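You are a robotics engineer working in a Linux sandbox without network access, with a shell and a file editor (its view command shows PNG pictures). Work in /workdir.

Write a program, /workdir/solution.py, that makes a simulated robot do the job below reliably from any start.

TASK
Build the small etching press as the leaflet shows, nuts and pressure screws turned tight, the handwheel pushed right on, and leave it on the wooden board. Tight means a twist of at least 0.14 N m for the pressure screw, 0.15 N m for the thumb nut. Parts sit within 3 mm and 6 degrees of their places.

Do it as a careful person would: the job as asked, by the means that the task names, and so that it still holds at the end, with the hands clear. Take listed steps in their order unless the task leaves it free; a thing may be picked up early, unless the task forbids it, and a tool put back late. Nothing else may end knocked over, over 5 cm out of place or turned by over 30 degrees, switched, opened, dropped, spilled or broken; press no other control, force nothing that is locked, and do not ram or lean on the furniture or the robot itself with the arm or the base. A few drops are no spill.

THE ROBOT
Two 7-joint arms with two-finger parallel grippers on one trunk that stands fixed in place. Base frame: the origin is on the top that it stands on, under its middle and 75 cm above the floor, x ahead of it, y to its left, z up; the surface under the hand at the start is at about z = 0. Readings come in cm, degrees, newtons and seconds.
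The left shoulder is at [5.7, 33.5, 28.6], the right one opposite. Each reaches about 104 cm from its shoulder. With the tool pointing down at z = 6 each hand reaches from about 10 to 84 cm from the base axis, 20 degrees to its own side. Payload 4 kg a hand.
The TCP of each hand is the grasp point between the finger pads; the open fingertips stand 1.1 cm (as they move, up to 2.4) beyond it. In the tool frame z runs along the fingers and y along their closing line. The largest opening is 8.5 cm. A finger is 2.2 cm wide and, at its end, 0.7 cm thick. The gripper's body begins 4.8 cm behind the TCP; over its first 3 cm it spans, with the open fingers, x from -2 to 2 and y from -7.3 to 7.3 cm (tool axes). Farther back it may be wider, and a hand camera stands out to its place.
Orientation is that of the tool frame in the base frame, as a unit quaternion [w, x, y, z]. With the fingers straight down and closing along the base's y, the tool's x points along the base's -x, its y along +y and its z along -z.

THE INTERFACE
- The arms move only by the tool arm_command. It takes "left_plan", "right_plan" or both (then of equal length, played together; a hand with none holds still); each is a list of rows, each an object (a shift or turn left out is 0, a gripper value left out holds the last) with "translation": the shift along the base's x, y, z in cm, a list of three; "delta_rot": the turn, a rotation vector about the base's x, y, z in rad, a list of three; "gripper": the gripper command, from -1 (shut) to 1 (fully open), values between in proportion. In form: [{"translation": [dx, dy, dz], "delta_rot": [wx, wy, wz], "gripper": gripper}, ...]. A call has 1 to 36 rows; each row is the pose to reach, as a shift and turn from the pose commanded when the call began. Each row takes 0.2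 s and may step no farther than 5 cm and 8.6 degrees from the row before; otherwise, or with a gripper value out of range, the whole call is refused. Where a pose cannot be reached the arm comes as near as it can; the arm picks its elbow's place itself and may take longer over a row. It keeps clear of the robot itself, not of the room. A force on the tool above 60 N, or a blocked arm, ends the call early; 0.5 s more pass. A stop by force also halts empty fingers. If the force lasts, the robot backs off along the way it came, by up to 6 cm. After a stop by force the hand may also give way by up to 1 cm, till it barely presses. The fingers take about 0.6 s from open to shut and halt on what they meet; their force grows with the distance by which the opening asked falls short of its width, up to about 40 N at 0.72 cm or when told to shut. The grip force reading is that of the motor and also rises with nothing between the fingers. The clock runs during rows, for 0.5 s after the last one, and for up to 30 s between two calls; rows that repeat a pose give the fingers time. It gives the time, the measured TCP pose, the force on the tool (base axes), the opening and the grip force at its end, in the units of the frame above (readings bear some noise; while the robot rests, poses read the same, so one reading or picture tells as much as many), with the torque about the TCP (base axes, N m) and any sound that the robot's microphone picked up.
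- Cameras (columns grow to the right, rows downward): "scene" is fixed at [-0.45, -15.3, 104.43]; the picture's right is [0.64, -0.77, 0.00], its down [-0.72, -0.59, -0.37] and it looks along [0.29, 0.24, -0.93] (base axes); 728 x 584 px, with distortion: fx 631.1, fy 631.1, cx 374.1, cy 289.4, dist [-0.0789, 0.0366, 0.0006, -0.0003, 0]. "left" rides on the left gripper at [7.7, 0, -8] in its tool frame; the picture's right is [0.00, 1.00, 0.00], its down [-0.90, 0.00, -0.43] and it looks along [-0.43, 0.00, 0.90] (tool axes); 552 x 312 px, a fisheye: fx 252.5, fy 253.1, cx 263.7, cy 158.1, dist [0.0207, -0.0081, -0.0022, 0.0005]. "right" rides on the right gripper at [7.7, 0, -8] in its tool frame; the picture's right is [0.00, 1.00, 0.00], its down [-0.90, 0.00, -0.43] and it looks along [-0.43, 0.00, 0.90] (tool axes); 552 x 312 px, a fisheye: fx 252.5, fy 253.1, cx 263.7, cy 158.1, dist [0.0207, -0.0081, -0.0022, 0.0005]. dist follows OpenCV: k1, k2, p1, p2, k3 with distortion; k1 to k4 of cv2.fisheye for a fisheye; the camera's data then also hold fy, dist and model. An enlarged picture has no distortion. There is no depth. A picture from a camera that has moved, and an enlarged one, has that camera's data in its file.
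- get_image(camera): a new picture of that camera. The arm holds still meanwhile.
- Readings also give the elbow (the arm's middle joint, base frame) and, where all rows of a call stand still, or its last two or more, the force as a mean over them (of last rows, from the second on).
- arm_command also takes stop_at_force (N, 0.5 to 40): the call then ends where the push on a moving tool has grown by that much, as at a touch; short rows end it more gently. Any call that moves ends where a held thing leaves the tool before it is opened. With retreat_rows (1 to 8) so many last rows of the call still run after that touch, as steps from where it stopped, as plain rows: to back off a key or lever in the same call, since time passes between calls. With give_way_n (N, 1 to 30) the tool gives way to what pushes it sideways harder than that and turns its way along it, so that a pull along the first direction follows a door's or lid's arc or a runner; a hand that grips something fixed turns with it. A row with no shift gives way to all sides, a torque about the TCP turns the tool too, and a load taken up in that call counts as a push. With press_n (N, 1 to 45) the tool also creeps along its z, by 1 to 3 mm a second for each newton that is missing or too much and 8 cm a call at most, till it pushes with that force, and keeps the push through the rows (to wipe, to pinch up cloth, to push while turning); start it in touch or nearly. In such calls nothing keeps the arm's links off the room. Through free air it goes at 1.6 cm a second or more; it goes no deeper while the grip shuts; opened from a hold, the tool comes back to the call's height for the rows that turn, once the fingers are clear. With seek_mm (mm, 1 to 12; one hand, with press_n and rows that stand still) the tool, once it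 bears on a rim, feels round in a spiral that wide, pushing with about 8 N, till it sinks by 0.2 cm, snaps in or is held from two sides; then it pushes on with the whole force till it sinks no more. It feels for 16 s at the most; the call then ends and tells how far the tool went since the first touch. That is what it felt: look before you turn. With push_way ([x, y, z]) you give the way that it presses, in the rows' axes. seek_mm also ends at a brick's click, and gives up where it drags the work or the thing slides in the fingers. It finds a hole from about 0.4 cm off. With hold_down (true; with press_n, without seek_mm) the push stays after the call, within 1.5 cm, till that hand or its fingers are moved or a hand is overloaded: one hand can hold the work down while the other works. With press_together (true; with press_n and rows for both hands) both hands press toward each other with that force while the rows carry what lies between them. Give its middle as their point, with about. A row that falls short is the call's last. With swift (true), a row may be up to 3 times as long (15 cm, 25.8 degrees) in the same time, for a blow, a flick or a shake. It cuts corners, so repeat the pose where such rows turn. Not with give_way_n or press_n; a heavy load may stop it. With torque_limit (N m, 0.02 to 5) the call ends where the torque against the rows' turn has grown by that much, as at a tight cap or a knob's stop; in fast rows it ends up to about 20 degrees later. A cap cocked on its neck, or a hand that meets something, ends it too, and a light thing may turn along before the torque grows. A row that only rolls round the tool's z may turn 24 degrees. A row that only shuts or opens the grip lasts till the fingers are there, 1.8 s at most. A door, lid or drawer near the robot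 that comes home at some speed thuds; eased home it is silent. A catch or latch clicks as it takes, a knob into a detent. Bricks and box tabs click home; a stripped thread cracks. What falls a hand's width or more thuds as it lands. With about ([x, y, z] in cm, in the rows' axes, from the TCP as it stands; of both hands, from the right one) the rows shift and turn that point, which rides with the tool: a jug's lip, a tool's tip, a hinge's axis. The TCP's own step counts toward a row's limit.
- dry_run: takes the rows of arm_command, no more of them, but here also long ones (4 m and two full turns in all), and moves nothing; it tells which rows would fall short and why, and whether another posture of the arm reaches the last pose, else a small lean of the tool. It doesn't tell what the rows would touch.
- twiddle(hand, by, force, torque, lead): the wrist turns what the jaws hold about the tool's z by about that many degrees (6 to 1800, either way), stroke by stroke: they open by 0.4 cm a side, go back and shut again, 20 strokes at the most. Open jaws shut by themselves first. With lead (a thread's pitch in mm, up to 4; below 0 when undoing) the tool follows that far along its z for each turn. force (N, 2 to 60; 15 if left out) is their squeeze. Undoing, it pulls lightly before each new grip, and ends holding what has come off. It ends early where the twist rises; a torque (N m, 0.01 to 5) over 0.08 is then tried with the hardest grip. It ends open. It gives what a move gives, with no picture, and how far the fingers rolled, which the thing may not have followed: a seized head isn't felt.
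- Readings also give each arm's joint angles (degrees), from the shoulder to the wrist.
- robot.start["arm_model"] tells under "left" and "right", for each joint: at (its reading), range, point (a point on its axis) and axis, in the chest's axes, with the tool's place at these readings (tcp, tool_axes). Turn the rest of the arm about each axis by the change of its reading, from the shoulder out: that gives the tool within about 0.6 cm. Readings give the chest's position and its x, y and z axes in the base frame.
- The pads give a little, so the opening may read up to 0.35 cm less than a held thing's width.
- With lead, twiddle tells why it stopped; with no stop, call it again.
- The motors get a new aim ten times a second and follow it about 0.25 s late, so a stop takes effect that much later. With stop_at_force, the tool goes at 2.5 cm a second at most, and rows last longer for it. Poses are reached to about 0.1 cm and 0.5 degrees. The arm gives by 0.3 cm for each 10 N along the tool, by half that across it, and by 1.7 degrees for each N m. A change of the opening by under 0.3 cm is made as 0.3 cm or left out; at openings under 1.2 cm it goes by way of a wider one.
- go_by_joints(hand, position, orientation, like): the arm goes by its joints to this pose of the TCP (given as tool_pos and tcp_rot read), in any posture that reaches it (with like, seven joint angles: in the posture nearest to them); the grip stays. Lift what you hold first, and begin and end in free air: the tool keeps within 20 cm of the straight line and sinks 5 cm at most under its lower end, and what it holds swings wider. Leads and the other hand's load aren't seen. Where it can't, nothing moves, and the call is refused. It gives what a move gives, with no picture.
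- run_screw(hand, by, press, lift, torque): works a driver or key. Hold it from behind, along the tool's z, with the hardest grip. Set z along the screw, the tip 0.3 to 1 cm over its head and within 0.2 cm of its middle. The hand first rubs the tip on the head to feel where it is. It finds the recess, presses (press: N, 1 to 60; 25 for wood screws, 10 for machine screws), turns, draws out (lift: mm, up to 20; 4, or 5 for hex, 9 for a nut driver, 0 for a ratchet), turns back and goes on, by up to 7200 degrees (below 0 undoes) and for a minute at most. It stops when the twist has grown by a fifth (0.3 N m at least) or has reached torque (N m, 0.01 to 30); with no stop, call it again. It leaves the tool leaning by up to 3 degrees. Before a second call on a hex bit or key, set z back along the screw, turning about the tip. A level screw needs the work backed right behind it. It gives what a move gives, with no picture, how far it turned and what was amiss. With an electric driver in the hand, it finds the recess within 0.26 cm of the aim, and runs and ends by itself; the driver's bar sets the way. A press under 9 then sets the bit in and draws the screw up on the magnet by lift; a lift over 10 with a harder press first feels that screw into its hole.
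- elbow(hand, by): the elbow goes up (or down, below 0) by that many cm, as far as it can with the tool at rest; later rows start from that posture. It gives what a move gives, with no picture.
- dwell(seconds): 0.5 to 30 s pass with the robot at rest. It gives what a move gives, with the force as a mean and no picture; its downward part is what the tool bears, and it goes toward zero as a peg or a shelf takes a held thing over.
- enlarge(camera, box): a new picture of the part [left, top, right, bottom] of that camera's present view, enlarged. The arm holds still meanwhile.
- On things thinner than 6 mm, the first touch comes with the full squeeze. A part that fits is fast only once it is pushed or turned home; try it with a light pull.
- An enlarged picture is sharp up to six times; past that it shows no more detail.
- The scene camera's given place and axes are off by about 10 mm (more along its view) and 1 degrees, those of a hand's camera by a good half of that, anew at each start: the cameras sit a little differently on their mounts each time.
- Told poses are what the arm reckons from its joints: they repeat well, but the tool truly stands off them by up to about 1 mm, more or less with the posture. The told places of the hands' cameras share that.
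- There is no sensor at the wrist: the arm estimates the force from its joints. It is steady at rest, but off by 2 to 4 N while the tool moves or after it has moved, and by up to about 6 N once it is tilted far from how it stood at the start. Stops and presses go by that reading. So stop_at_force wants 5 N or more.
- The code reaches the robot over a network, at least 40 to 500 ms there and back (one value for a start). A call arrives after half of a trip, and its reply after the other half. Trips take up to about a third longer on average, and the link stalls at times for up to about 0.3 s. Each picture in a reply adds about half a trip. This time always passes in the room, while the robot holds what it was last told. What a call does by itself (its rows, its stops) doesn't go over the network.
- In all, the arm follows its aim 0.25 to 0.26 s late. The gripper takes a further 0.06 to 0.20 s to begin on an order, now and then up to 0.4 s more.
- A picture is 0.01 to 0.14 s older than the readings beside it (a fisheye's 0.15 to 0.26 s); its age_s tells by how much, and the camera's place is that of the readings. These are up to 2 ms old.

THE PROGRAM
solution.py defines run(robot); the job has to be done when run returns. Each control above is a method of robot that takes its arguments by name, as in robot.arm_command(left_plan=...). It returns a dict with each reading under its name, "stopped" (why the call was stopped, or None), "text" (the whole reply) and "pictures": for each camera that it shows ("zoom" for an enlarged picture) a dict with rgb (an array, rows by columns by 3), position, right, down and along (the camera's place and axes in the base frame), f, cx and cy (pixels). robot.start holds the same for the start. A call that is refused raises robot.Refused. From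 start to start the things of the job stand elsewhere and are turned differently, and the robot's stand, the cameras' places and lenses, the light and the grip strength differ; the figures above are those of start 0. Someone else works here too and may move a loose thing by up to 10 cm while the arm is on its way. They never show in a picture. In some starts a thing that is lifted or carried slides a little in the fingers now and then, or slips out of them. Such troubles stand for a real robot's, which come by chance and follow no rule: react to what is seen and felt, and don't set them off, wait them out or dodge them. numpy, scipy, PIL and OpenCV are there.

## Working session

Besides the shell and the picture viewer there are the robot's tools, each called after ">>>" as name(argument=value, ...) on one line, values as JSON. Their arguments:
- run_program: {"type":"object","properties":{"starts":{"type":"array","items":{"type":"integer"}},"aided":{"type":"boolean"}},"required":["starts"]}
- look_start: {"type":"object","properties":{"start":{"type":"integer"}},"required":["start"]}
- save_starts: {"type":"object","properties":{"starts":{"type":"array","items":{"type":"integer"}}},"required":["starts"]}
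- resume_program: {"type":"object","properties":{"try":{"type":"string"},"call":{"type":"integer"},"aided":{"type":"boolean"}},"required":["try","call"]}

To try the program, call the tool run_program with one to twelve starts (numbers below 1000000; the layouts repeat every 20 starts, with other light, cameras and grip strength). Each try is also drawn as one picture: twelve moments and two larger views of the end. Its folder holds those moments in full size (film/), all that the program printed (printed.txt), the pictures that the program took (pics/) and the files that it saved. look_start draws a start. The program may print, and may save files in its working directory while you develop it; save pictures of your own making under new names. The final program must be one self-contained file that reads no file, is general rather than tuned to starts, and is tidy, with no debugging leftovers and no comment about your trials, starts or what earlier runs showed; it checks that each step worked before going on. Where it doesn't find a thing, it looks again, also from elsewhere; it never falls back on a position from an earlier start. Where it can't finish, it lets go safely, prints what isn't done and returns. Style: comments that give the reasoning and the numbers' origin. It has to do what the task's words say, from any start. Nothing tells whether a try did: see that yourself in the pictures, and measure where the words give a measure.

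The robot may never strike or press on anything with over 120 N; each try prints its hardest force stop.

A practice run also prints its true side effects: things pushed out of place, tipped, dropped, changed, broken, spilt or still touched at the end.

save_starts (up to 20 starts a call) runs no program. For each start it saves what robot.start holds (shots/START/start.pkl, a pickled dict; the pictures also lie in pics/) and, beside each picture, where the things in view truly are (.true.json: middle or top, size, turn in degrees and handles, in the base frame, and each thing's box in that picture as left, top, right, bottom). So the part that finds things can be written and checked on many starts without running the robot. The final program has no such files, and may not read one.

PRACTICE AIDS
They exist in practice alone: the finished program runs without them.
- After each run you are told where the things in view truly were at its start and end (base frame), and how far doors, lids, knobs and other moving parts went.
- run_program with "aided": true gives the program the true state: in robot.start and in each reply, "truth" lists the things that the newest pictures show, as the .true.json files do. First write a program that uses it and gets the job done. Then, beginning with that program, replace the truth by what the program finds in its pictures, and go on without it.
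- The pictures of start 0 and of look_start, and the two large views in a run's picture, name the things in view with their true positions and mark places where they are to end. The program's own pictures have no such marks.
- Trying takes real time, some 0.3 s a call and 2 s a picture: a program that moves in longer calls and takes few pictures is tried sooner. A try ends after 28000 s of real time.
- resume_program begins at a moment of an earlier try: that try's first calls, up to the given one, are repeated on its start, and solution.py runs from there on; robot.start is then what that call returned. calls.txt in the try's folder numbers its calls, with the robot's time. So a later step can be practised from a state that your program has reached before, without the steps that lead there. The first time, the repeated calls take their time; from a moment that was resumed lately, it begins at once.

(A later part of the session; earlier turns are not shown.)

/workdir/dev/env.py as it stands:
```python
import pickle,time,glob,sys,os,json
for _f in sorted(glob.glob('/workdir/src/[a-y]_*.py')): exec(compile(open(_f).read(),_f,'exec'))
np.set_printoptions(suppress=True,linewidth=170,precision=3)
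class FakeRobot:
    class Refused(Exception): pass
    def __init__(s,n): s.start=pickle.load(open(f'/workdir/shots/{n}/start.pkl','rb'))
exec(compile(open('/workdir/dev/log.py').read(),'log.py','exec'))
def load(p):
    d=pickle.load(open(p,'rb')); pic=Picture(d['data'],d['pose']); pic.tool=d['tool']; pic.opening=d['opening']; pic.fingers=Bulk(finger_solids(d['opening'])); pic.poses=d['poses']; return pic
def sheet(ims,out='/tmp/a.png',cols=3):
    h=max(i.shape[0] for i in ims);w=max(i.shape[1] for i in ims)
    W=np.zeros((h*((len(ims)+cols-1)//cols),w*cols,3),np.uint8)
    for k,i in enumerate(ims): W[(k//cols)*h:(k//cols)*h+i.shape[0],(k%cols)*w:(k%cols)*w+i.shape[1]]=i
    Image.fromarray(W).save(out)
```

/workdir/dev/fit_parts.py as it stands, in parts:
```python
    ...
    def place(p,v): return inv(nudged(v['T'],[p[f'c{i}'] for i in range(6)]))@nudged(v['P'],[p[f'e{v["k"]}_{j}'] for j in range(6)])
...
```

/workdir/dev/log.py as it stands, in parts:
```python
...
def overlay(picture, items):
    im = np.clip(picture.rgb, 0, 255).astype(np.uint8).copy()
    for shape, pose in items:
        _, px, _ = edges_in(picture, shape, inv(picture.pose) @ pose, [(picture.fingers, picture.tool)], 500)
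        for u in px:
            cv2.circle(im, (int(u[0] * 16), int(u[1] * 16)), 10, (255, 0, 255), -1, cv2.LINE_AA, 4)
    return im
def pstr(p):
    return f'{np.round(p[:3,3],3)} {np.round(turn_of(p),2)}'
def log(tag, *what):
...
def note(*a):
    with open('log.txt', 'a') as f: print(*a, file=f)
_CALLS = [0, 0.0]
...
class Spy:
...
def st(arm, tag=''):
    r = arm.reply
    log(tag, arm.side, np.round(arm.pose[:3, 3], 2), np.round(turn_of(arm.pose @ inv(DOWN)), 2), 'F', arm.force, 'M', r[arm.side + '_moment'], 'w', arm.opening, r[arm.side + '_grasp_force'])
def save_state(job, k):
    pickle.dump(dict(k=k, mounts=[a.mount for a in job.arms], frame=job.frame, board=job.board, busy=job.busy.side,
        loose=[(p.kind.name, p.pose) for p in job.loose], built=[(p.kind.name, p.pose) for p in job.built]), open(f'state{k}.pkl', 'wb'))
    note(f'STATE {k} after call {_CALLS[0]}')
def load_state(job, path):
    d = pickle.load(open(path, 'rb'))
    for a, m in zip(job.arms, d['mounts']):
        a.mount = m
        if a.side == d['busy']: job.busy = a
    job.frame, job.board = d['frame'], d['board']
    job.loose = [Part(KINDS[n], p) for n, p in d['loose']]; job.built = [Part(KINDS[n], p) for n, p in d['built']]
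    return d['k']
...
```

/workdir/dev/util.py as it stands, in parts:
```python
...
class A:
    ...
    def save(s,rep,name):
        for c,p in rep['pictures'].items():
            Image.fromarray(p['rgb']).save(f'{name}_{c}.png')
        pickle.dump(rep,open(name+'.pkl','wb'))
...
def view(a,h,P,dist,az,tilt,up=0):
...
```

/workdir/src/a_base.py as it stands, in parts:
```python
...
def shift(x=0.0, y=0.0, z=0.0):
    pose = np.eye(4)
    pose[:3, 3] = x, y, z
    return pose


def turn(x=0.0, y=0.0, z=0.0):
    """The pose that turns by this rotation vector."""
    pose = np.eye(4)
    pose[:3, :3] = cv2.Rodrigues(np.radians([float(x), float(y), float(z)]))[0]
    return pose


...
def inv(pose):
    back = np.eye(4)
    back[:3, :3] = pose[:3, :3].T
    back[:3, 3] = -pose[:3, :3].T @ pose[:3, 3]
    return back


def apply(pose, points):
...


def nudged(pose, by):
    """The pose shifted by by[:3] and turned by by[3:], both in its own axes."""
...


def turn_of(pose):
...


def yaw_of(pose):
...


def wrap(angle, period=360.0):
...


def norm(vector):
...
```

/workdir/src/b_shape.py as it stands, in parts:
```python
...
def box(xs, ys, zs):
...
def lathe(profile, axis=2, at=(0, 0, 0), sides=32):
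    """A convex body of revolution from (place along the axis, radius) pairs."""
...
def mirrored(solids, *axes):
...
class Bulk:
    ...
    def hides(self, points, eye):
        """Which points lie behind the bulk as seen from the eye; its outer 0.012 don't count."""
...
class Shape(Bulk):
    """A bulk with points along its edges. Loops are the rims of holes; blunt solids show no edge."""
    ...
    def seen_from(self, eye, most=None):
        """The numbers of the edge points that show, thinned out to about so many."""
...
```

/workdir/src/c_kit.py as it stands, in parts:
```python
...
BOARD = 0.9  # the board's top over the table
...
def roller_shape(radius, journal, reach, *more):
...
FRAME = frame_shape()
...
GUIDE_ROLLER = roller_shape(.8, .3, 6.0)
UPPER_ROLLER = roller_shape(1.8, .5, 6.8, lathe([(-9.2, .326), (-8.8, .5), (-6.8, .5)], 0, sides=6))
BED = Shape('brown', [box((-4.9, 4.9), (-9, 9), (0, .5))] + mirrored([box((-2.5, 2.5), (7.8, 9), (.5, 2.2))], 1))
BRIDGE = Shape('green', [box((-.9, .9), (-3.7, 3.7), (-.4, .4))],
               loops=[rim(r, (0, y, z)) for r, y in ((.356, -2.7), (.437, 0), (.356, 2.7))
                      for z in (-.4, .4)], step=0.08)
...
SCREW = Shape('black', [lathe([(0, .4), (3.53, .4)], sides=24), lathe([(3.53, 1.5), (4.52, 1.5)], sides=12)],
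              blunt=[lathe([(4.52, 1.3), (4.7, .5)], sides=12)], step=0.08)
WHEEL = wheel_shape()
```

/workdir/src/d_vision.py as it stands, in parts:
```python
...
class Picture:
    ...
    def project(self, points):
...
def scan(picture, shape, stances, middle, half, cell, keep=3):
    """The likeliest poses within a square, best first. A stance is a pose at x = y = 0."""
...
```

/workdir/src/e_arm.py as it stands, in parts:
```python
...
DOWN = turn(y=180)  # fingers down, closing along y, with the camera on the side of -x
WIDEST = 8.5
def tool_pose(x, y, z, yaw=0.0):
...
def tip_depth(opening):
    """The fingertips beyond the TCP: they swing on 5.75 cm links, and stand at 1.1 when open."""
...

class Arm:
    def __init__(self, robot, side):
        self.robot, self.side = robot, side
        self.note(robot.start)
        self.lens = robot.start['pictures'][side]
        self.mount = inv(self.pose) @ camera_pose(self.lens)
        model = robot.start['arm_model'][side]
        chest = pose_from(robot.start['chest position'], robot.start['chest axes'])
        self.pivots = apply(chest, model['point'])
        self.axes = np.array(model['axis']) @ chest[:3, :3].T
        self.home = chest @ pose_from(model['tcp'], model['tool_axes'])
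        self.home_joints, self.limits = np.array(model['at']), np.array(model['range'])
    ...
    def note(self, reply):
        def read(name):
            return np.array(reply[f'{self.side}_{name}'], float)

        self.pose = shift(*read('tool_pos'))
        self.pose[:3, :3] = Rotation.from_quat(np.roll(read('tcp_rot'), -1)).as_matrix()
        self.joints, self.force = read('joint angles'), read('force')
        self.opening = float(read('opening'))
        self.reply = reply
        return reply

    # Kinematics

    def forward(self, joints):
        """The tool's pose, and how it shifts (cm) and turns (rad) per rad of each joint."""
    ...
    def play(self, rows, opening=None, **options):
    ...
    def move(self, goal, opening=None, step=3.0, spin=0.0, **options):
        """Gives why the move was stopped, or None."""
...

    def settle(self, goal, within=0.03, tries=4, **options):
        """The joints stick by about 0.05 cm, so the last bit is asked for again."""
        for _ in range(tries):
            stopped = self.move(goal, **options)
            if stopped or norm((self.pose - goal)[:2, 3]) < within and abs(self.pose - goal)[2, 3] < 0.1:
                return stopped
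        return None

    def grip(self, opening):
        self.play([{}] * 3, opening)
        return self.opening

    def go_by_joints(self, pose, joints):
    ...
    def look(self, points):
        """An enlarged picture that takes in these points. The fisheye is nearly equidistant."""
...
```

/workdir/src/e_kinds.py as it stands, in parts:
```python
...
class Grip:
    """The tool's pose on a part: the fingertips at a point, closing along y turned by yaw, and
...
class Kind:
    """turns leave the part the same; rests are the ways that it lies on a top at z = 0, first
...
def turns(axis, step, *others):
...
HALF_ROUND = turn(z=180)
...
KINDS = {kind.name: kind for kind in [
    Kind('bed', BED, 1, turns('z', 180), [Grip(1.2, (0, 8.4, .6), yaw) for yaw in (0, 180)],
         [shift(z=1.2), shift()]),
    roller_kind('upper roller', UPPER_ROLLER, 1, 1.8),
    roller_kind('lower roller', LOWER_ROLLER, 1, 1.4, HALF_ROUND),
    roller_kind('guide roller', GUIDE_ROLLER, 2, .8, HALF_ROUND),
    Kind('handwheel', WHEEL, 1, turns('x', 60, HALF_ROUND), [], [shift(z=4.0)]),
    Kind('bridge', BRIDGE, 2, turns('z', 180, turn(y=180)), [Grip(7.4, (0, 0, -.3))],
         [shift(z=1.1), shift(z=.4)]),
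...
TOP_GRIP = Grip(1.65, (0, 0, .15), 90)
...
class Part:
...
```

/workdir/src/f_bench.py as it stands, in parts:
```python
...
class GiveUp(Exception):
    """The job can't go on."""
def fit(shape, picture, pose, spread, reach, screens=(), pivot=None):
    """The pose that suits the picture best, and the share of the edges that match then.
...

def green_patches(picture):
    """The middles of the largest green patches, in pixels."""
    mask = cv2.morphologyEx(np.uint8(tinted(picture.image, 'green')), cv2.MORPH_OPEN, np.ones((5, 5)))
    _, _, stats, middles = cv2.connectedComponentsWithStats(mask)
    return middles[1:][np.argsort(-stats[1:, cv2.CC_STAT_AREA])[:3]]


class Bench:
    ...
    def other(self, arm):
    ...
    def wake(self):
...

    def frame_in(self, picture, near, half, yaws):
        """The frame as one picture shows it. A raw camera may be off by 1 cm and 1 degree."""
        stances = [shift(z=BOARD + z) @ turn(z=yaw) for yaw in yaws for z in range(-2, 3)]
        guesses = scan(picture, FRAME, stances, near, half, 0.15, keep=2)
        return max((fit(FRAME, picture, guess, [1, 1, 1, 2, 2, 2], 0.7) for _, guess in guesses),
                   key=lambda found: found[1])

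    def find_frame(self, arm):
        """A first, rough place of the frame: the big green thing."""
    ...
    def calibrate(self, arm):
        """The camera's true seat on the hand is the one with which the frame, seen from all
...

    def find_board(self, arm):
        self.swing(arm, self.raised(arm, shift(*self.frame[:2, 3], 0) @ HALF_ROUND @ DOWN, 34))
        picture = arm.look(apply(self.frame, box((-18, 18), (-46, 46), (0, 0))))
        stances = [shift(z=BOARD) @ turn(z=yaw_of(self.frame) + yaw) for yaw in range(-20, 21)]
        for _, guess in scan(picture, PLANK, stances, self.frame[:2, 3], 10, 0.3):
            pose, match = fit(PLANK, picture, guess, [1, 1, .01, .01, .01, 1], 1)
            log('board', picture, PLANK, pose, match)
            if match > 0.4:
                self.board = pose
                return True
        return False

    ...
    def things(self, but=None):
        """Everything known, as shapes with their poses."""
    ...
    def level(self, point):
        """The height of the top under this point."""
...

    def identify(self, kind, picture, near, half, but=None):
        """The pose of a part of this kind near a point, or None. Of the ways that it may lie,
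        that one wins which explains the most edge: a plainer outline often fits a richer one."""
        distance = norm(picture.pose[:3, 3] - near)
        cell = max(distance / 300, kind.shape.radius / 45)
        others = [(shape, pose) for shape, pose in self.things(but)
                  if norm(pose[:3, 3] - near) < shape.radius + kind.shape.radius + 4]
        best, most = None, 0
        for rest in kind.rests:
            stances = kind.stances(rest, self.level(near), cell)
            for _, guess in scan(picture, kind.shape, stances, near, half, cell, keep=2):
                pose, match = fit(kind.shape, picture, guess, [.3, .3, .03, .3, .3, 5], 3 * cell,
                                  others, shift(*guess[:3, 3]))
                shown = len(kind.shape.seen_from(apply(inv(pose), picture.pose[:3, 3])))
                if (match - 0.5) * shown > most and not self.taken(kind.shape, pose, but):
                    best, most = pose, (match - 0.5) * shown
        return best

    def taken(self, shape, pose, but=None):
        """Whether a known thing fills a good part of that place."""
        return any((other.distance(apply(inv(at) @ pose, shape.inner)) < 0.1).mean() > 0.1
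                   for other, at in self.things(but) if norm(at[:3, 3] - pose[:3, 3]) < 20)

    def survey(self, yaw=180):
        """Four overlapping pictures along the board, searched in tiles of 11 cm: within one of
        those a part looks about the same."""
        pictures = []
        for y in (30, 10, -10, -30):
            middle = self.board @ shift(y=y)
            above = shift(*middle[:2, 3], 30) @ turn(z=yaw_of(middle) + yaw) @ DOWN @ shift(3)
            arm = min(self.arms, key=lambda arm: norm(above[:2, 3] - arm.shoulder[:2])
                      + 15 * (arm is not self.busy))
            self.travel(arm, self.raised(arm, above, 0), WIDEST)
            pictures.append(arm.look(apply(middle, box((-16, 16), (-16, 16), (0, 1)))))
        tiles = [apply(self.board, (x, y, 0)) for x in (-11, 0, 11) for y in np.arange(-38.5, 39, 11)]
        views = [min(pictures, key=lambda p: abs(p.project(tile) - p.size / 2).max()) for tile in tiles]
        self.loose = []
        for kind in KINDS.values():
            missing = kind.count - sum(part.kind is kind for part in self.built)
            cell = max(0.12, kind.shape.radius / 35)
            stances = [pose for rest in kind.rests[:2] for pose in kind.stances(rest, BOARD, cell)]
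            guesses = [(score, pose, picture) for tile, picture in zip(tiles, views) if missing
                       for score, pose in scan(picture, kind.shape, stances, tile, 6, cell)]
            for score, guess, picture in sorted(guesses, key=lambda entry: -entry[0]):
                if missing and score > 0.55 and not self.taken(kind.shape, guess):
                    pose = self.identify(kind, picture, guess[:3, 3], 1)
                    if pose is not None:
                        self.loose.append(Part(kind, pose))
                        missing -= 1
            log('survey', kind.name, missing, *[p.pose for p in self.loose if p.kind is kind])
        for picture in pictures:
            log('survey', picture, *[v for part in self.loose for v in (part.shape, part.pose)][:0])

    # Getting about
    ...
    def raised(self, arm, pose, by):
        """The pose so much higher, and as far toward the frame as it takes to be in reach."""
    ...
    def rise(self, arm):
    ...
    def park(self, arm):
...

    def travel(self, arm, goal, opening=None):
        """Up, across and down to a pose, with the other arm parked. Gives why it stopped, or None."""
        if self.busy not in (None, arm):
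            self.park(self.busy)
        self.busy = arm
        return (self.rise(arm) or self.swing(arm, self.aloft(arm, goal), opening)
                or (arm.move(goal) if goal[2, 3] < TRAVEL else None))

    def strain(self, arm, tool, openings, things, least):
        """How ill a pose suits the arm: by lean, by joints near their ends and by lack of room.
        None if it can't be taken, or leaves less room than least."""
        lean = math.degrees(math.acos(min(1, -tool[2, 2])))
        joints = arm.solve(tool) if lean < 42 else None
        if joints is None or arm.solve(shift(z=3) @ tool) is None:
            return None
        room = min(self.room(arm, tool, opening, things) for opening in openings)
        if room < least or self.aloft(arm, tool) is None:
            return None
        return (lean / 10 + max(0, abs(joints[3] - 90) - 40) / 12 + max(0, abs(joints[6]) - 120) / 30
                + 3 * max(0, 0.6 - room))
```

```bash
cd /workdir; python3 - <<'EOF'
import re
def sub(path, old, new):
    s = open(path).read(); assert s.count(old) == 1, (path, old, s.count(old)); open(path, 'w').write(s.replace(old, new))
sub('src/c_kit.py', "BED = Shape('brown', [box((-4.9, 4.9), (-9, 9), (0, .5))] + mirrored([box((-2.5, 2.5), (7.8, 9), (.5, 2.2))], 1))",
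    "BED = Shape('brown', [box((-4.9, 4.9), (-9, 9), (0, .6))] + mirrored([box((-2.5, 2.5), (7.8, 9), (.6, 2.2))], 1))")
sub('src/c_kit.py', "UPPER_ROLLER = roller_shape(1.8, .5, 6.8, lathe([(-9.2, .326), (-8.8, .5), (-6.8, .5)], 0, sides=6))",
    "HEX_END = Shape('steel', [lathe([(-9.2, .326), (-8.8, .5), (-6.8, .5)], 0, sides=6)], step=0.04)\nUPPER_ROLLER = roller_shape(1.8, .5, 6.8, HEX_END.corners)")
# arm
sub('src/e_arm.py', "class Arm:\n    def __init__(self, robot, side):\n        self.robot, self.side = robot, side\n",
'''class Slipped(Exception):
    """The part is no longer in the fingers as it was taken."""


class Arm:
    def __init__(self, robot, side):
        self.robot, self.side = robot, side
        self.holding = 0.0  # the width of the part in the fingers
''')
sub('src/e_arm.py', "        self.reply = reply\n        return reply\n",
'''        self.reply = reply
        if self.opening < self.holding - 0.35:
            self.holding = 0.0
            raise Slipped
        return reply
''')
sub('src/e_arm.py', '''    def settle(self, goal, within=0.03, tries=4, **options):
        """The joints stick by about 0.05 cm, so the last bit is asked for again."""
        for _ in range(tries):
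            stopped = self.move(goal, **options)
            if stopped or norm((self.pose - goal)[:2, 3]) < within and abs(self.pose - goal)[2, 3] < 0.1:
                return stopped
        return None

    def grip(self, opening):
        self.play([{}] * 3, opening)
        return self.opening
''', '''    def settle(self, goal, within, way=(0, 0, 1)):
        """The joints stick by about 0.05 cm, so the last bit across the way is asked for again."""
        for _ in range(3):
            stopped, miss = self.move(goal), (self.pose - goal)[:3, 3]
            if stopped or norm(np.cross(miss, way)) < within and norm(miss) < 0.12:
                break
        return stopped

    def grip(self, opening):
        self.holding = 0.0
        self.play([{}] * 3, opening)
        return self.opening

    def twiddle(self, by, pitch, torque):
        """Gives how many degrees the fingers rolled, and whether they ended at that twist."""
        self.holding = 0.0
        reply = self.note(self.robot.twiddle(hand=self.side, by=by, lead=pitch, torque=torque))
        return abs(reply['fingers rolled']), 'torque asked for' in reply['text']
''')
sub('src/e_kinds.py', "Kind('handwheel', WHEEL, 1, turns('x', 60, HALF_ROUND), [], [shift(z=4.0)]),",
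    "Kind('handwheel', WHEEL, 1, turns('x', 60, HALF_ROUND),\n         [Grip(8.0, (-.4, 0, -.6), 180, roll=roll) for roll in range(-30, 30, 10)], [shift(z=4.0)]),")
# bench
sub('src/f_bench.py', '''    def frame_in(self, picture, near, half, yaws):
        """The frame as one picture shows it. A raw camera may be off by 1 cm and 1 degree."""
        stances = [shift(z=BOARD + z) @ turn(z=yaw) for yaw in yaws for z in range(-2, 3)]
        guesses = scan(picture, FRAME, stances, near, half, 0.15, keep=2)
        return max((fit(FRAME, picture, guess, [1, 1, 1, 2, 2, 2], 0.7) for _, guess in guesses),
                   key=lambda found: found[1])
''', '''    def frame_in(self, picture, near, half, yaws):
        """The frame as one picture shows it. A raw camera may be off by 1 cm and 1 degree."""
        stances = [shift(z=BOARD + z) @ turn(z=yaw) for yaw in yaws for z in range(-2, 3)]
        guesses = scan(picture, FRAME, stances, near, half, 0.15, keep=2)
        return best_of(fit(FRAME, picture, guess, [1, 1, 1, 2, 2, 2], 0.7) for _, guess in guesses)
''')
sub('src/f_bench.py', '''def green_patches(picture):''', '''def best_of(fits):
    return max(fits, key=lambda found: found[1], default=(None, 0.0))


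def padded(shape, pose, margin):
    return apply(pose, shape.bounds + margin * np.sign(shape.bounds - shape.bounds.mean(axis=0)))


def green_patches(picture):''')
sub('src/f_bench.py', '''    def find_board(self, arm):''', '''    def track_frame(self, arm, screens=()):
        """Sets the frame's pose right from where the camera is. Whether it could be seen."""
        picture = arm.look(padded(FRAME, self.frame, 1))

        def fitted(guess, reach):
            hiding = [(part.shape, guess @ part.pose) for part in self.built] + list(screens)
            return fit(FRAME, picture, guess, [.3, .3, .03, .1, .1, .5], reach, hiding)

        pose, match = fitted(self.frame, 0.25)
        if match < 0.7:
            stances = [shift(z=BOARD) @ turn(z=yaw_of(self.frame) + yaw) for yaw in range(-12, 13, 3)]
            guesses = scan(picture, FRAME, stances, self.frame[:2, 3], 3, 0.12)
            pose, match = best_of([(pose, match)] + [fitted(guess, 0.4) for _, guess in guesses])
        log('frame', *[picture] * (match < 0.7), FRAME, pose, match)
        if match > 0.55:
            self.frame = pose
        return match > 0.55

    def find_board(self, arm):''')
s = open('src/f_bench.py').read()
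a = s.index("    def identify(self"); b = s.index("    def taken(self")
s = s[:a] + '''    def identify(self, kind, picture, near, half, but=None):
        """The pose of a part of this kind near a point (or None), and what the find is worth:
        the amount of edge that it explains, since a plainer outline often fits a richer one."""
        distance = norm(picture.pose[:3, 3] - near)
        cell = max(distance / 300, kind.shape.radius / 45)
        others = [(shape, pose) for shape, pose in self.things(but)
                  if norm(pose[:3, 3] - near) < shape.radius + kind.shape.radius + 4]
        finds = []
        for rest in kind.rests:
            stances = kind.stances(rest, self.level(near), cell)
            for _, guess in scan(picture, kind.shape, stances, near, half, cell, keep=2):
                pose, match = fit(kind.shape, picture, guess, [.3, .3, .03, .3, .3, 5], 3 * cell,
                                  others, shift(*guess[:3, 3]))
                shown = len(kind.shape.seen_from(apply(inv(pose), picture.pose[:3, 3])))
                if match > 0.5 and not self.taken(kind.shape, pose, but):
                    finds.append((pose, (match - 0.5) * shown * (1.1 if rest is kind.rests[0] else 1)))
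        return best_of(finds)

''' + s[b:]
a = s.index("            for score, guess, picture in sorted(guesses"); b = s.index("            log('survey', kind.name")
s = s[:a] + '''            guesses = [(guess, picture) for score, guess, picture in sorted(guesses, key=lambda entry: -entry[0])
                       if score > 0.55 and not self.taken(kind.shape, guess)]
            finds = [self.identify(kind, picture, guess[:3, 3], 2) for guess, picture in guesses[:3 * missing + 2]]
            for pose, worth in sorted(finds, key=lambda found: -found[1]):
                if missing and worth and not self.taken(kind.shape, pose):
                    self.loose.append(Part(kind, pose))
                    missing -= 1
''' + s[b:]
s = s.replace('''        for picture in pictures:
            log('survey', picture, *[v for part in self.loose for v in (part.shape, part.pose)][:0])
''', '''        log('survey', pictures[0]); log('survey', pictures[1]); log('survey', pictures[2]); log('survey', pictures[3])
''')
s = s.replace('''    def strain(self, arm''', '''    def view(self, arm, shape, pose, but=None, avoid=None):
        """Brings the camera above a shape, on the side from which the most of it shows, and if
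        an earlier camera pose is to be avoided, well away from that."""
        middle = apply(pose, shape.bounds.mean(axis=0))

        def merit(tool):
            eye = (tool @ arm.mount)[:3, 3]
            points = apply(pose, shape.points[shape.seen_from(apply(inv(pose), eye), 60)])
            hidden = [other.hides(apply(inv(at), points), apply(inv(at), eye)) for other, at in self.things(but)
                      if norm(at[:3, 3] - middle) < 15]
            return (-np.any(hidden, axis=0).mean() - norm(turn_of(tool @ inv(arm.pose))) / 1800
                    - norm(tool[:2, 3] - middle[:2]) / 30 - (avoid is not None and norm(eye - avoid[:3, 3]) < 10))

        # At 17 the fingertips clear the finished press by 2.7 cm.
        tools = [self.raised(arm, tool_pose(*middle[:2], 17, yaw) @ shift(-3), 0) for yaw in range(0, 360, 45)]
        self.travel(arm, max((tool for tool in tools if tool is not None), key=merit), WIDEST)

    def strain(self, arm''')
open('src/f_bench.py', 'w').write(s)
EOF
cat > src/g_job.py <<'EOF'
# ----------------------------------------------------------------------------------------------
# The job
# ----------------------------------------------------------------------------------------------

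TWIST = 0.25  # N m: the 0.15 asked for, and a margin for the wrist's rough reckoning


class Step:
    """A part's place in the frame. Going along way, the part meets the frame entry cm before its
    place and is let go of short cm before it. Later it is set right if it is over play cm off."""

    def __init__(self, name, seat, entry, short=0.0, play=0.2, grips=None, pitch=0.0, way=(0, 0, -1)):
        self.kind, self.seat, self.entry, self.short = KINDS[name], seat, entry, short
        self.grips, self.play, self.pitch = grips or self.kind.grips, play, pitch
        self.way = np.array(way, float)
        self.part = Part(self.kind, seat)

    def before(self, distance):
        return shift(*-distance * self.way) @ self.seat

    def lacking(self, pose):
        """How far a pose in the frame still lies before the place."""
        return (self.seat - pose)[:3, 3] @ self.way


def leaflet():
    """The steps in the leaflet's order. Heights follow from the stack: slot floor 1.4, block 0.7
    under the journal, lower roller 2.6 + 1.4, bed 0.6, upper roller 1.8, cheeks 7.8, bridge 0.8.
    The threads are M6 and M8; they take hold about six turns before they are home."""
    sides = (5.5, -5.5)
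    return ([Step('bearing block', shift(x, 0, 2.2), 6.4) for x in sides]
            + [Step('lower roller', shift(z=2.6), 5.7)]
            + [Step('guide roller', shift(0, y, 3.2), 1.7) for y in (-6.2, 6.2)]
            + [Step('bed', shift(z=4.0), 5.7, play=0.14), Step('upper roller', shift(z=6.4), 1.9, play=0.12)]
            + [Step('bearing block', shift(x, 0, 6.8) @ turn(y=180), 1.8, 1.25, grips=[TOP_GRIP]) for x in sides]
            + [Step('bridge', shift(x, 0, 8.2), 1.9) for x in sides]
            + [Step('thumb nut', shift(x, y, 8.6), 1.1, 0.6, pitch=1.0) for x in sides for y in (2.7, -2.7)]
            + [Step('pressure screw', shift(x, 0, 7.6), 1.0, 0.75, pitch=1.25) for x in sides]
            + [Step('handwheel', shift(-7.7, 0, 6.4), 2.4, 1.2, way=(1, 0, 0))])


class Plan:
    """Which arm takes which part with which grip; the turns pick among the part's equal poses."""

    def __init__(self, arm, grip, part, take_turn, put_turn, short):
        self.arm, self.grip, self.part, self.short = arm, grip, part, short
        self.take, self.put_turn = part.pose @ take_turn @ grip.pose, put_turn


class Job(Bench):
    def prepare(self):
        self.wake()
        self.find_frame(self.arms[0])
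        for arm in self.arms:
            if self.busy is not None:
                self.park(self.busy)
            self.busy = arm
            if not (self.calibrate(arm) or self.calibrate(arm)):
                raise GiveUp(f'the {arm.side} camera could not be set true')
        if not self.find_board(self.busy):
            raise GiveUp('the board is not to be seen')
        self.survey()

    # Taking a part up

    def plan(self, step):
        """The easiest way to bring one of the loose parts to the step's place, or None."""
        best, least = None, math.inf
        for arm, grip in itertools.product(self.arms, step.grips):
            puts = []
            for put_turn in step.kind.turns:
                # A leaning hand may have to let go early; the part then slides down its slot.
                for short in step.short + np.arange(0, 4 if grip.lean else 0.1, 0.5):
                    tool = self.frame @ step.before(short) @ put_turn @ grip.pose
                    strain = self.strain(arm, tool, (grip.width, min(WIDEST, grip.width + 0.8)),
                                         self.things(), 0.3 if grip.lean else 0.02)
                    first = self.frame @ step.before(step.entry + 1.2) @ put_turn @ grip.pose
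                    if strain is not None and self.strain(arm, first, (grip.width,), [], 0) is not None:
                        puts.append((strain, tool, put_turn, short))
                        break
            for part, take_turn in itertools.product(self.loose, step.kind.turns):
                if part.kind is step.kind and puts:
                    tool = part.pose @ take_turn @ grip.pose
                    strain = self.strain(arm, tool, (grip.width, min(WIDEST, grip.width + 1.2)),
                                         self.things(part), 0.1)
                    for more, put, put_turn, short in puts if strain is not None else ():
                        # Turning costs time, and swings a long part about.
                        cost = (strain + more + 0.7 * (arm is not self.busy)
                                + norm(turn_of(put @ inv(tool))) / 1000 * (2 + step.kind.shape.radius))
                        if cost < least:
                            best, least = Plan(arm, grip, part, take_turn, put_turn, short), cost
        log('plan', step.kind.name, least, *([best.arm.side, best.take @ inv(DOWN), best.short] if best else []))
        return best

    def fetch(self, step):
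        """Takes up a part for the step. Gives the plan."""
        for attempt in range(6):
            plan = self.plan(step)
            if plan is None:
                self.survey((180, 90, -90)[attempt % 3])
                continue
            arm, part, grip = plan.arm, plan.part, plan.grip
            self.travel(arm, self.raised(arm, plan.take, 7), WIDEST)
            picture = arm.look(padded(part.shape, part.pose, 1.5))
            pose, _ = self.identify(part.kind, picture, part.pose[:3, 3], 1.5, part)
            if pose is None:
                log('gone', picture)
                self.survey()
                continue
            log('take', picture, part.shape, pose)
            part.pose = pose
            take = min((pose @ each @ grip.pose for each in part.kind.turns),
                       key=lambda tool: norm(turn_of(tool @ inv(plan.take))))
            if norm(turn_of(take @ inv(plan.take))) < 20 and self.take(arm, take, grip, 1.2):
                self.loose.remove(part)
                arm.move(shift(z=3) @ arm.pose, step=1)
                return plan
        raise GiveUp(f'no {step.kind.name} could be taken up')

    def take(self, arm, tool, grip, slack):
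        """Down round the part, with the fingers that much wider, and shut. Whether they have it."""
        opening = min(WIDEST, grip.width + slack)
        stopped = (arm.move(shift(z=4) @ tool, opening) or arm.settle(shift(z=2.5) @ tool, 0.08)
                   or arm.move(tool, step=1, stop_at_force=10))
        if not stopped and abs(arm.grip(0) - grip.width) < 0.25:
            st(arm, 'shut')
            arm.holding = grip.width
            return True
        st(arm, 'missed')
        arm.grip(opening)
        arm.move(shift(z=4) @ arm.pose, step=1)
        return False

    def let_go(self, arm, width):
        arm.grip(min(WIDEST, width + 0.8))
        arm.move(shift(z=max(5, 14 - arm.pose[2, 3])) @ arm.pose, step=1.5)

    # Putting it in

    def in_hand(self, arm, shape, held):
        """The part's pose in the tool. Between flat pads it can only slide along x and z, and
        tip about y."""
        picture = arm.look(padded(shape, arm.pose @ held, 1.0))
        pivot = arm.pose @ shift(z=tip_depth(arm.opening) - 0.5)

        def fitted(x, z, tip):
            slid = nudged(pivot, [x, 0, z, 0, tip, 0]) @ inv(pivot) @ arm.pose @ held
            return fit(shape, picture, slid, [.2, .05, .2, .5, 2, .5], 0.3, self.things(), pivot)

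        pose, match = fitted(0, 0, 0)
        if match < 0.65:
            pose, match = best_of(fitted(*slide) for slide in itertools.product(
                (0, -.4, .4), (0, .4, .8), (0, -8, 8)))
        log('held', picture, shape, pose, match, 'slid', inv(pivot) @ pose @ inv(arm.pose @ held) @ pivot)
        if match < 0.5:
            raise Slipped
        return inv(arm.pose) @ pose

    def aim(self, arm, step, screens):
        """The step's place as the camera sees it from here. The part in the hand is seen from the
        same spot, so what is wrong with the camera's place drops out."""
        if not self.track_frame(arm, screens):
            raise GiveUp('the frame is lost')
        if step.kind.shape is not SCREW:
            return self.frame
        # A screw goes into the bridge's hole, and the bridge has 0.06 cm of play on its studs.
        bridge = min((part for part in self.built if part.shape is BRIDGE),
                     key=lambda part: norm(part.pose - step.seat))
        picture = arm.look(padded(BRIDGE, self.frame @ bridge.pose, 0.3))
        pose, match = fit(BRIDGE, picture, self.frame @ bridge.pose, [.05, .05, .01, .1, .1, .5], 0.15,
                          self.things(bridge)[1:] + screens)
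        log('bridge', picture, BRIDGE, pose, match, inv(self.frame) @ pose)
        return pose @ inv(bridge.pose) if match > 0.6 else self.frame

    def insert(self, step, plan):
        """Brings the part in till it is to be let go of. Whether it went in."""
        arm, shape, held = plan.arm, step.kind.shape, inv(plan.grip.pose)
        frame, wheel = self.frame, shape is WHEEL

        def tool(distance):
            return frame @ step.before(distance) @ plan.put_turn @ inv(held)

        def lacking():
            return step.lacking(inv(frame) @ arm.pose @ held)

        # The wheel's hub grips its shaft with about 9 N; all else goes in freely.
        push = dict(step=0.15 if step.pitch or wheel else 0.3, stop_at_force=16 if wheel else 8)
        for attempt in range(4):
            # Level with its shaft, the wheel would be hidden by the pressure screw's knob.
            self.travel(arm, shift(z=5 if wheel else 0.3) @ tool(step.entry + 1.2), rise=attempt == 0)
            held = self.in_hand(arm, shape, held)
            frame = self.aim(arm, step, [(shape, arm.pose @ held)])
            way = frame[:3, :3] @ step.way
            for distance in (0.9, 0.5):
                arm.move(tool(step.entry + distance))
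            arm.settle(tool(step.entry + 0.2), 0.025, way)
            log('off', (arm.pose - tool(step.entry + 0.2))[:3, 3], turn_of(arm.pose @ inv(tool(0))))
            end = plan.short - (0.4 if step.pitch or wheel else 0)
            arm.move(tool(end), **push)
            st(arm, f'in {lacking():.2f}')
            # In by half its way, or by 0.35 cm, a part is past the rim that it could have met.
            if lacking() > step.entry - min(0.35, (step.entry - plan.short) / 2) - 0.5 * wheel:
                arm.play([{}] * 3, press_n=8, seek_mm=2, push_way=list(way))
                arm.move(shift(*way * (lacking() - end)) @ arm.pose, **push)
                st(arm, f'sought {lacking():.2f}')
            if lacking() < plan.short + (0.18 if step.pitch else 0.35):
                return True
            arm.move(tool(step.entry + 1.2), step=1)
        return False

    def press_down(self, arm, step):
        """An upper block drops the last bit by itself, and may hang on its journal. The shut
        fingers press it home, a little outward so that they miss the roller's barrel."""
        top = apply(self.frame, step.seat[:3, 3] * (1.05, 1, 1)) + (0, 0, 0.8 + tip_depth(0))
        tool = tool_pose(*top, yaw_of(arm.pose @ inv(DOWN)))
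        arm.move(shift(z=2) @ tool, 0)
        arm.move(shift(z=-0.5) @ tool, step=0.4, stop_at_force=10)
        st(arm, f'pressed {arm.pose[2, 3] - top[2]:.2f}')
        arm.move(shift(z=5) @ tool, step=1.5)

    def tighten(self, arm, step):
        """Turns a nut or screw down, two turns at a time. It is tight once it stands at its place
        and a new grip can't turn it on. Whether it got there."""
        grip, lacking = step.grips[0], step.short
        for _ in range(12):
            rolled, tight = arm.twiddle(720, step.pitch, TWIST)
            lacking = max(0, lacking - rolled / 3600 * step.pitch)
            pose = self.measure(arm, step, (lacking, lacking + 0.25))
            if pose is None:
                return False
            lacking = max(0, step.lacking(pose))
            st(arm, f'turned {rolled} {tight} {lacking:.2f} {arm.joints[6]}')
            if tight and lacking < 0.15 and rolled < 15:
                return True
            # The strokes leave the hand a little askew.
            middle = apply(self.frame, (*pose[:2, 3], step.seat[2, 3] + lacking + grip.pose[2, 3]))
            arm.settle(tool_pose(*middle, yaw_of(arm.pose @ inv(DOWN))), 0.06)
        return False

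    def find_flats(self, step):
        """Turns the wheel's place to suit the roller's hexagon: the hub has 4 degrees of play."""
        roller = next(part for part in self.built if part.shape is UPPER_ROLLER)
        arm, camera = self.busy, None
        for _ in range(3):
            self.view(arm, HEX_END, self.frame @ roller.pose, roller, camera)
            self.track_frame(arm)
            axle, camera = self.frame @ roller.pose, arm.pose @ arm.mount
            picture = arm.look(padded(HEX_END, axle, 1))
            pose, match = best_of(fit(HEX_END, picture, axle @ turn(x=angle), [.1, .1, .05, 10, .1, .1], 0.15,
                                      self.things(roller), axle @ shift(-8)) for angle in (0, -20, 20))
            log('hex', picture, HEX_END, pose, match, inv(self.frame) @ pose)
            if match > 0.75:
                phase = wrap(turn_of(inv(self.frame) @ pose)[0], 60)
                step.seat = step.part.pose = shift(*step.seat[:3, 3]) @ turn(x=phase)
                return
        raise GiveUp("the roller's hexagon is not to be seen")

    def push_on(self, arm, step, lacking, force):
        """The hand would meet the pressure screw's knob before the wheel is home. So the edges of
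        the fingers, 6.4 cm apart, push its rim the rest of the way, up to a hard stop."""
        def tool(distance, grip):
            return self.frame @ shift(*step.before(distance)[:3, 3]) @ grip.pose

        grips = [Grip(6.4, (-.6 - 1.1, 0, -1), yaw, roll=roll) for yaw in (180, 0) for roll in (0, -20, 20)]
        strains = [[self.strain(arm, tool(distance, grip), (6.4,), self.things(step.part), 0.1)
                    for distance in (0, lacking + 0.6)] for grip in grips]
        options = [(sum(pair) + norm(turn_of(tool(0, grip) @ inv(arm.pose))) / 100, k)
                   for k, (grip, pair) in enumerate(zip(grips, strains)) if None not in pair]
        if not options:
            raise GiveUp('the handwheel is out of reach')
        grip = grips[min(options)[1]]
        self.travel(arm, shift(z=8) @ tool(lacking + 0.6, grip), 6.4)
        arm.move(tool(lacking + 0.6, grip), step=1, stop_at_force=10)
        arm.move(tool(-1.2, grip), step=0.15, stop_at_force=force)
        st(arm, f'pushed {(arm.pose - tool(0, grip))[:3, 3]}')
        arm.move(tool(lacking + 0.6, grip), step=1)
        arm.move(shift(z=8) @ arm.pose, step=2)

    # Checking it

    def measure(self, arm, step, distances):
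        """The pose in the frame of the step's part, looked for at these distances before its
        place, or None."""
        shape = step.kind.shape
        picture = arm.look(padded(shape, self.frame @ step.before(np.mean(distances)), 1.5))
        # Nuts and screws may stand turned any way; their 12 flats repeat every 30 degrees.
        guesses = [self.frame @ step.before(distance) @ turn(z=angle) for distance in distances
                   for angle in ((0, 10, 20) if step.pitch else (0,))]
        pose, match = best_of(fit(shape, picture, guess, [.15, .15, .15, 1, 1, 5 if step.pitch else 1], 0.3,
                                  self.things(step.part), shift(*guess[:3, 3])) for guess in guesses)
        log('measure', picture, shape, pose, match, inv(self.frame) @ pose @ inv(step.seat) @ shift(*step.seat[:3, 3]))
        return inv(self.frame) @ pose if match > 0.6 else None

    def locate(self, arm, step, here):
        """The part's pose in the frame, or None if it shows from no side."""
        camera = None
        for attempt in range(3):
            if attempt or not here:
                self.view(arm, step.kind.shape, self.frame @ step.seat, step.part, camera)
            elif arm.opening < WIDEST - 0.3:
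                arm.grip(WIDEST)
            camera = arm.pose @ arm.mount
            if self.track_frame(arm, [(step.kind.shape, self.frame @ step.seat)]):
                pose = self.measure(arm, step, np.arange(0, 1.7, 0.4))
                if pose is not None:
                    return pose
        return None

    def slide(self, step, pose):
        """Grips a part that sits a little off its place and slides it there."""
        options = [(strain + (arm is not self.busy), k, arm, each @ grip.pose, grip)
                   for k, (arm, each, grip) in enumerate(itertools.product(self.arms, step.kind.turns, step.grips))
                   for strain in [self.strain(arm, self.frame @ pose @ each @ grip.pose,
                                              (grip.width, min(WIDEST, grip.width + 0.8)), self.things(step.part), 0.05)]
                   if strain is not None]
        if options:
            _, _, arm, hold, grip = min(options)
            tool = self.frame @ shift(*pose[:3, 3] - step.seat[:3, 3]) @ step.seat @ hold
            self.travel(arm, shift(z=max(5, 14 - tool[2, 3])) @ tool, min(WIDEST, grip.width + 0.8))
            if self.take(arm, tool, grip, 0.8):
                arm.settle(self.frame @ step.seat @ hold, 0.04)
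                self.let_go(arm, grip.width)

    def check(self, step, here=True):
        """Sees that the part sits at its place, and sets it right if it is a little off."""
        for attempt in range(4):
            pose = self.locate(self.busy, step, here)
            if pose is None:
                return False
            lacking = step.lacking(pose)
            aside = norm(np.cross((pose - step.seat)[:3, 3], step.way))
            if aside < step.play and lacking < 0.2 or attempt == 3:
                return math.hypot(aside, lacking) < 0.3
            here = step.kind.shape is not WHEEL
            if step.kind.shape is WHEEL:
                self.push_on(self.busy, step, lacking, 17 + 9 * attempt)
            elif step.grips[0] is TOP_GRIP:
                self.press_down(self.busy, step)
            else:
                self.slide(step, pose)
        return False

    def do(self, step):
        if step.kind.shape is WHEEL:
            self.find_flats(step)
        for _ in range(4):
            try:
                plan = self.fetch(step)
                arm = plan.arm
                if not self.insert(step, plan):
                    raise GiveUp(f'the {step.kind.name} does not go in')
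                if step.pitch:
                    done = self.tighten(arm, step)
                    self.let_go(arm, arm.opening - 0.8)
                else:
                    self.let_go(arm, plan.grip.width)
                    if plan.grip is TOP_GRIP:
                        self.press_down(arm, step)
                    done = self.check(step, here=step.kind.shape is not WHEEL)
                if done:
                    self.built.append(step.part)
                    return
                log('NOT DONE')
            except Slipped:
                st(self.busy, 'SLIPPED'); log('slip', self.busy.look(box((-15, 15), (-15, 15), (0, 0)) + self.busy.pose[:3, 3] * (1, 1, 0)))
                self.busy.grip(WIDEST)
            self.survey()
        raise GiveUp(f'the {step.kind.name} could not be put in')


EOF
python3 - <<'EOF'
def sub(path, old, new):
    s = open(path).read(); assert s.count(old) == 1, (path, old, s.count(old)); open(path, 'w').write(s.replace(old, new))
sub('/workdir/src/f_bench.py', '''    def travel(self, arm, goal, opening=None):''', '''    def travel(self, arm, goal, opening=None, rise=True):''')
sub('/workdir/src/f_bench.py', '''        self.busy = arm
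        return (self.rise(arm)''', '''        self.busy = arm
        if not rise:
            return arm.move(goal, opening)
        return (self.rise(arm)''')
EOF
cat > dev/x_7.py <<'EOF'
def run(robot):
    job = Job(Spy(robot)); steps = leaflet()
    try:
        job.prepare()
        for k, step in enumerate(steps):
            save_state(job, k); job.do(step)
            if k in (8, 16): log('bed', job.check(steps[5], here=False))
        save_state(job, 18)
        job.park(job.busy)
        print('done')
    except Exception as e:
        import traceback; note(traceback.format_exc()); print('FAILED', len(job.built), repr(e))
        truth(job)
EOF
cat >> dev/log.py <<'EOF'
_TRUTH = {}
def truth(job):
    r = job.robot.get_image(camera='scene')
    Image.fromarray(r['pictures']['scene']['rgb']).save(f'scene{_CALLS[0]}.jpg')
    for t in r.get('truth') or []: note('   TRUTH', t['name'], t.get('centre', t.get('top')), t.get('yaw'), t.get('tilt'))
EOF
cat > /tmp/t2.py <<'EOF'
exec(open('/workdir/dev/env.py').read())
os.chdir('/tmp')
job = Job(FakeRobot(0)); load_state(job, '/workdir/runs/008_start0/state0.pkl')
pics=[load(f'/workdir/runs/008_start0/v0{k}_survey.pkl') for k in (14,15,16,17)]
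it=iter(pics); job.travel=lambda *a,**k: None
for a in job.arms: a.look=lambda *x: next(it)
if os.path.exists('log.txt'): os.remove('log.txt')
t=time.time(); job.survey(); print(time.time()-t)
steps=leaflet()
for s in steps:
    p=job.plan(s); job.loose.remove(p.part); job.built.append(s.part); job.busy=p.arm
print(open('log.txt').read())
EOF
python3 /tmp/t2.py 2>&1 | cut -c1-220
```

```text
39.820162534713745
Traceback (most recent call last):
  File "/tmp/t2.py", line 11, in <module>
    p=job.plan(s); job.loose.remove(p.part); job.built.append(s.part); job.busy=p.arm
                                    ^^^^^^
AttributeError: 'NoneType' object has no attribute 'part'
```

```bash
cut -c1-250 /tmp/log.txt
```

```text
[0|0s] survey bed 0 [41.319 34.76   2.058] [ 0.01 -0.12 -0.28]
[0|0s] survey upper roller 0 [ 28.853 -10.846   3.39 ] [-0.03 -0.09 -0.01]
[0|0s] survey lower roller 0 [26.859 33.17   2.996] [-0.01  0.1  -0.24]
[0|0s] survey guide roller 0 [25.157 40.216  1.694] [-0.   -0.08 -0.64] [26.449 45.308  1.7  ] [ 0.    0.06 -0.28]
[0|0s] survey handwheel 0 [ 23.829 -20.879   4.887] [-0.04  0.23  0.49]
[0|0s] survey bridge 0 [44.984 -7.37   1.992] [-0.   -0.07 -0.11] [ 45.036 -18.519   1.998] [ 0.  -0.  -0.1]
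[0|0s] survey pressure screw 0 [ 31.83  -17.891   0.898] [ 0.01  0.01 26.37] [ 31.827 -23.888   0.898] [ 0.01 -0.04 27.58]
[0|0s] survey bearing block 0 [29.844 25.64   1.697] [-0.03  0.09 -0.29] [22.836 25.666  1.698] [ 0.03  0.03 -0.1 ] [29.79  -3.391  1.7  ] [   0.29 -179.92    0.1 ] [22.871 -3.384  1.699] [  -0.53 -179.94   -0.04]
[0|0s] survey thumb nut 0 [ 40.035 -21.193   0.899] [ 0.   -0.01  0.18] [37.904 -2.518  0.899] [ 0.01 -0.02  0.06] [ 39.993 -10.033   0.9  ] [-0.02 -0.03 -0.12] [ 40.042 -15.592   0.899] [ 0.01 -0.    0.03]
[0|0s] survey -> v001_survey
[0|0s] survey -> v002_survey
[0|0s] survey -> v003_survey
[0|0s] survey -> v004_survey
[0|0s] plan bearing block 1.966 right [22.837 25.665  3.592] [ -0.     0.04 -90.1 ] 0.000
[0|0s] plan bearing block 1.981 right [29.847 25.641  3.59 ] [ -0.09   0.04 -90.29] 0.000
[0|0s] plan lower roller 1.074 right [26.861 33.17   4.383] [  0.16   0.01 179.76] 0.000
[0|0s] plan guide roller inf
```

```bash
cd /workdir; cat > /tmp/t3.py <<'EOF'
exec(open('/workdir/dev/env.py').read())
os.chdir('/tmp')
job = Job(FakeRobot(0)); load_state(job, '/workdir/runs/008_start0/state0.pkl')
p=load('/workdir/runs/008_start0/v014_survey.pkl')
job.loose=[]
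kind=KINDS['guide roller']; ims=[]
cands=[shift(26.85,40.2,2.4),shift(26.85,45.2,2.4),shift(25.157,40.216,1.694),shift(26.449,45.308,1.7)]
for g in cands:
    pose,m=fit(kind.shape,p,g,[.3,.3,.03,.3,.3,5],.4); print(pstr(pose),m,len(kind.shape.seen_from(apply(inv(pose), p.pose[:3, 3]))))
    im=overlay(p,[(kind.shape,pose)]); u=p.project(pose[:3,3]).astype(int); ims.append(cv2.resize(im[max(0,u[1]-130):u[1]+130,max(0,u[0]-90):u[0]+90],None,fx=2.4,fy=2.4))
for near in ((26.8,40.1,2),(26.8,45.1,2)):
  for rest in kind.rests:
    st_=kind.stances(rest,.9,0.135)
    print([(round(s,2),pstr(g)) for s,g in scan(p,kind.shape,st_,near,2,0.135,3)])
sheet(ims,cols=4)
EOF
python3 /tmp/t3.py 2>&1 | cut -c1-220
```

```text
[26.889 40.182  2.395] [-0.01  0.01 -0.17] 0.603044331073761 388
[26.879 45.169  2.398] [ 0.    0.01 -0.09] 0.5661140084266663 388
[25.139 40.216  1.687] [-0.  -0.1 -0.6] 0.6294679641723633 388
[26.458 45.308  1.701] [ 0.    0.09 -0.27] 0.5913578867912292 388
[(1.06, '[26.8 40.1  2.4] [0. 0. 0.]'), (0.86, '[25.72  40.235  2.4  ] [0. 0. 0.]'), (0.81, '[28.555 40.1    2.4  ] [0. 0. 0.]')]
[(1.08, '[26.395 40.235  1.7  ] [0. 0. 0.]'), (0.83, '[28.42  40.235  1.7  ] [0. 0. 0.]')]
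[(1.08, '[26.8 45.1  2.4] [0. 0. 0.]'), (0.81, '[28.69  45.235  2.4  ] [0. 0. 0.]'), (0.33, '[26.395 43.21   2.4  ] [ 0.    0.   32.73]')]
[(1.09, '[26.395 45.235  1.7  ] [0. 0. 0.]'), (0.82, '[25.045 45.235  1.7  ] [0. 0. 0.]'), (0.8, '[28.555 45.235  1.7  ] [0. 0. 0.]')]
```

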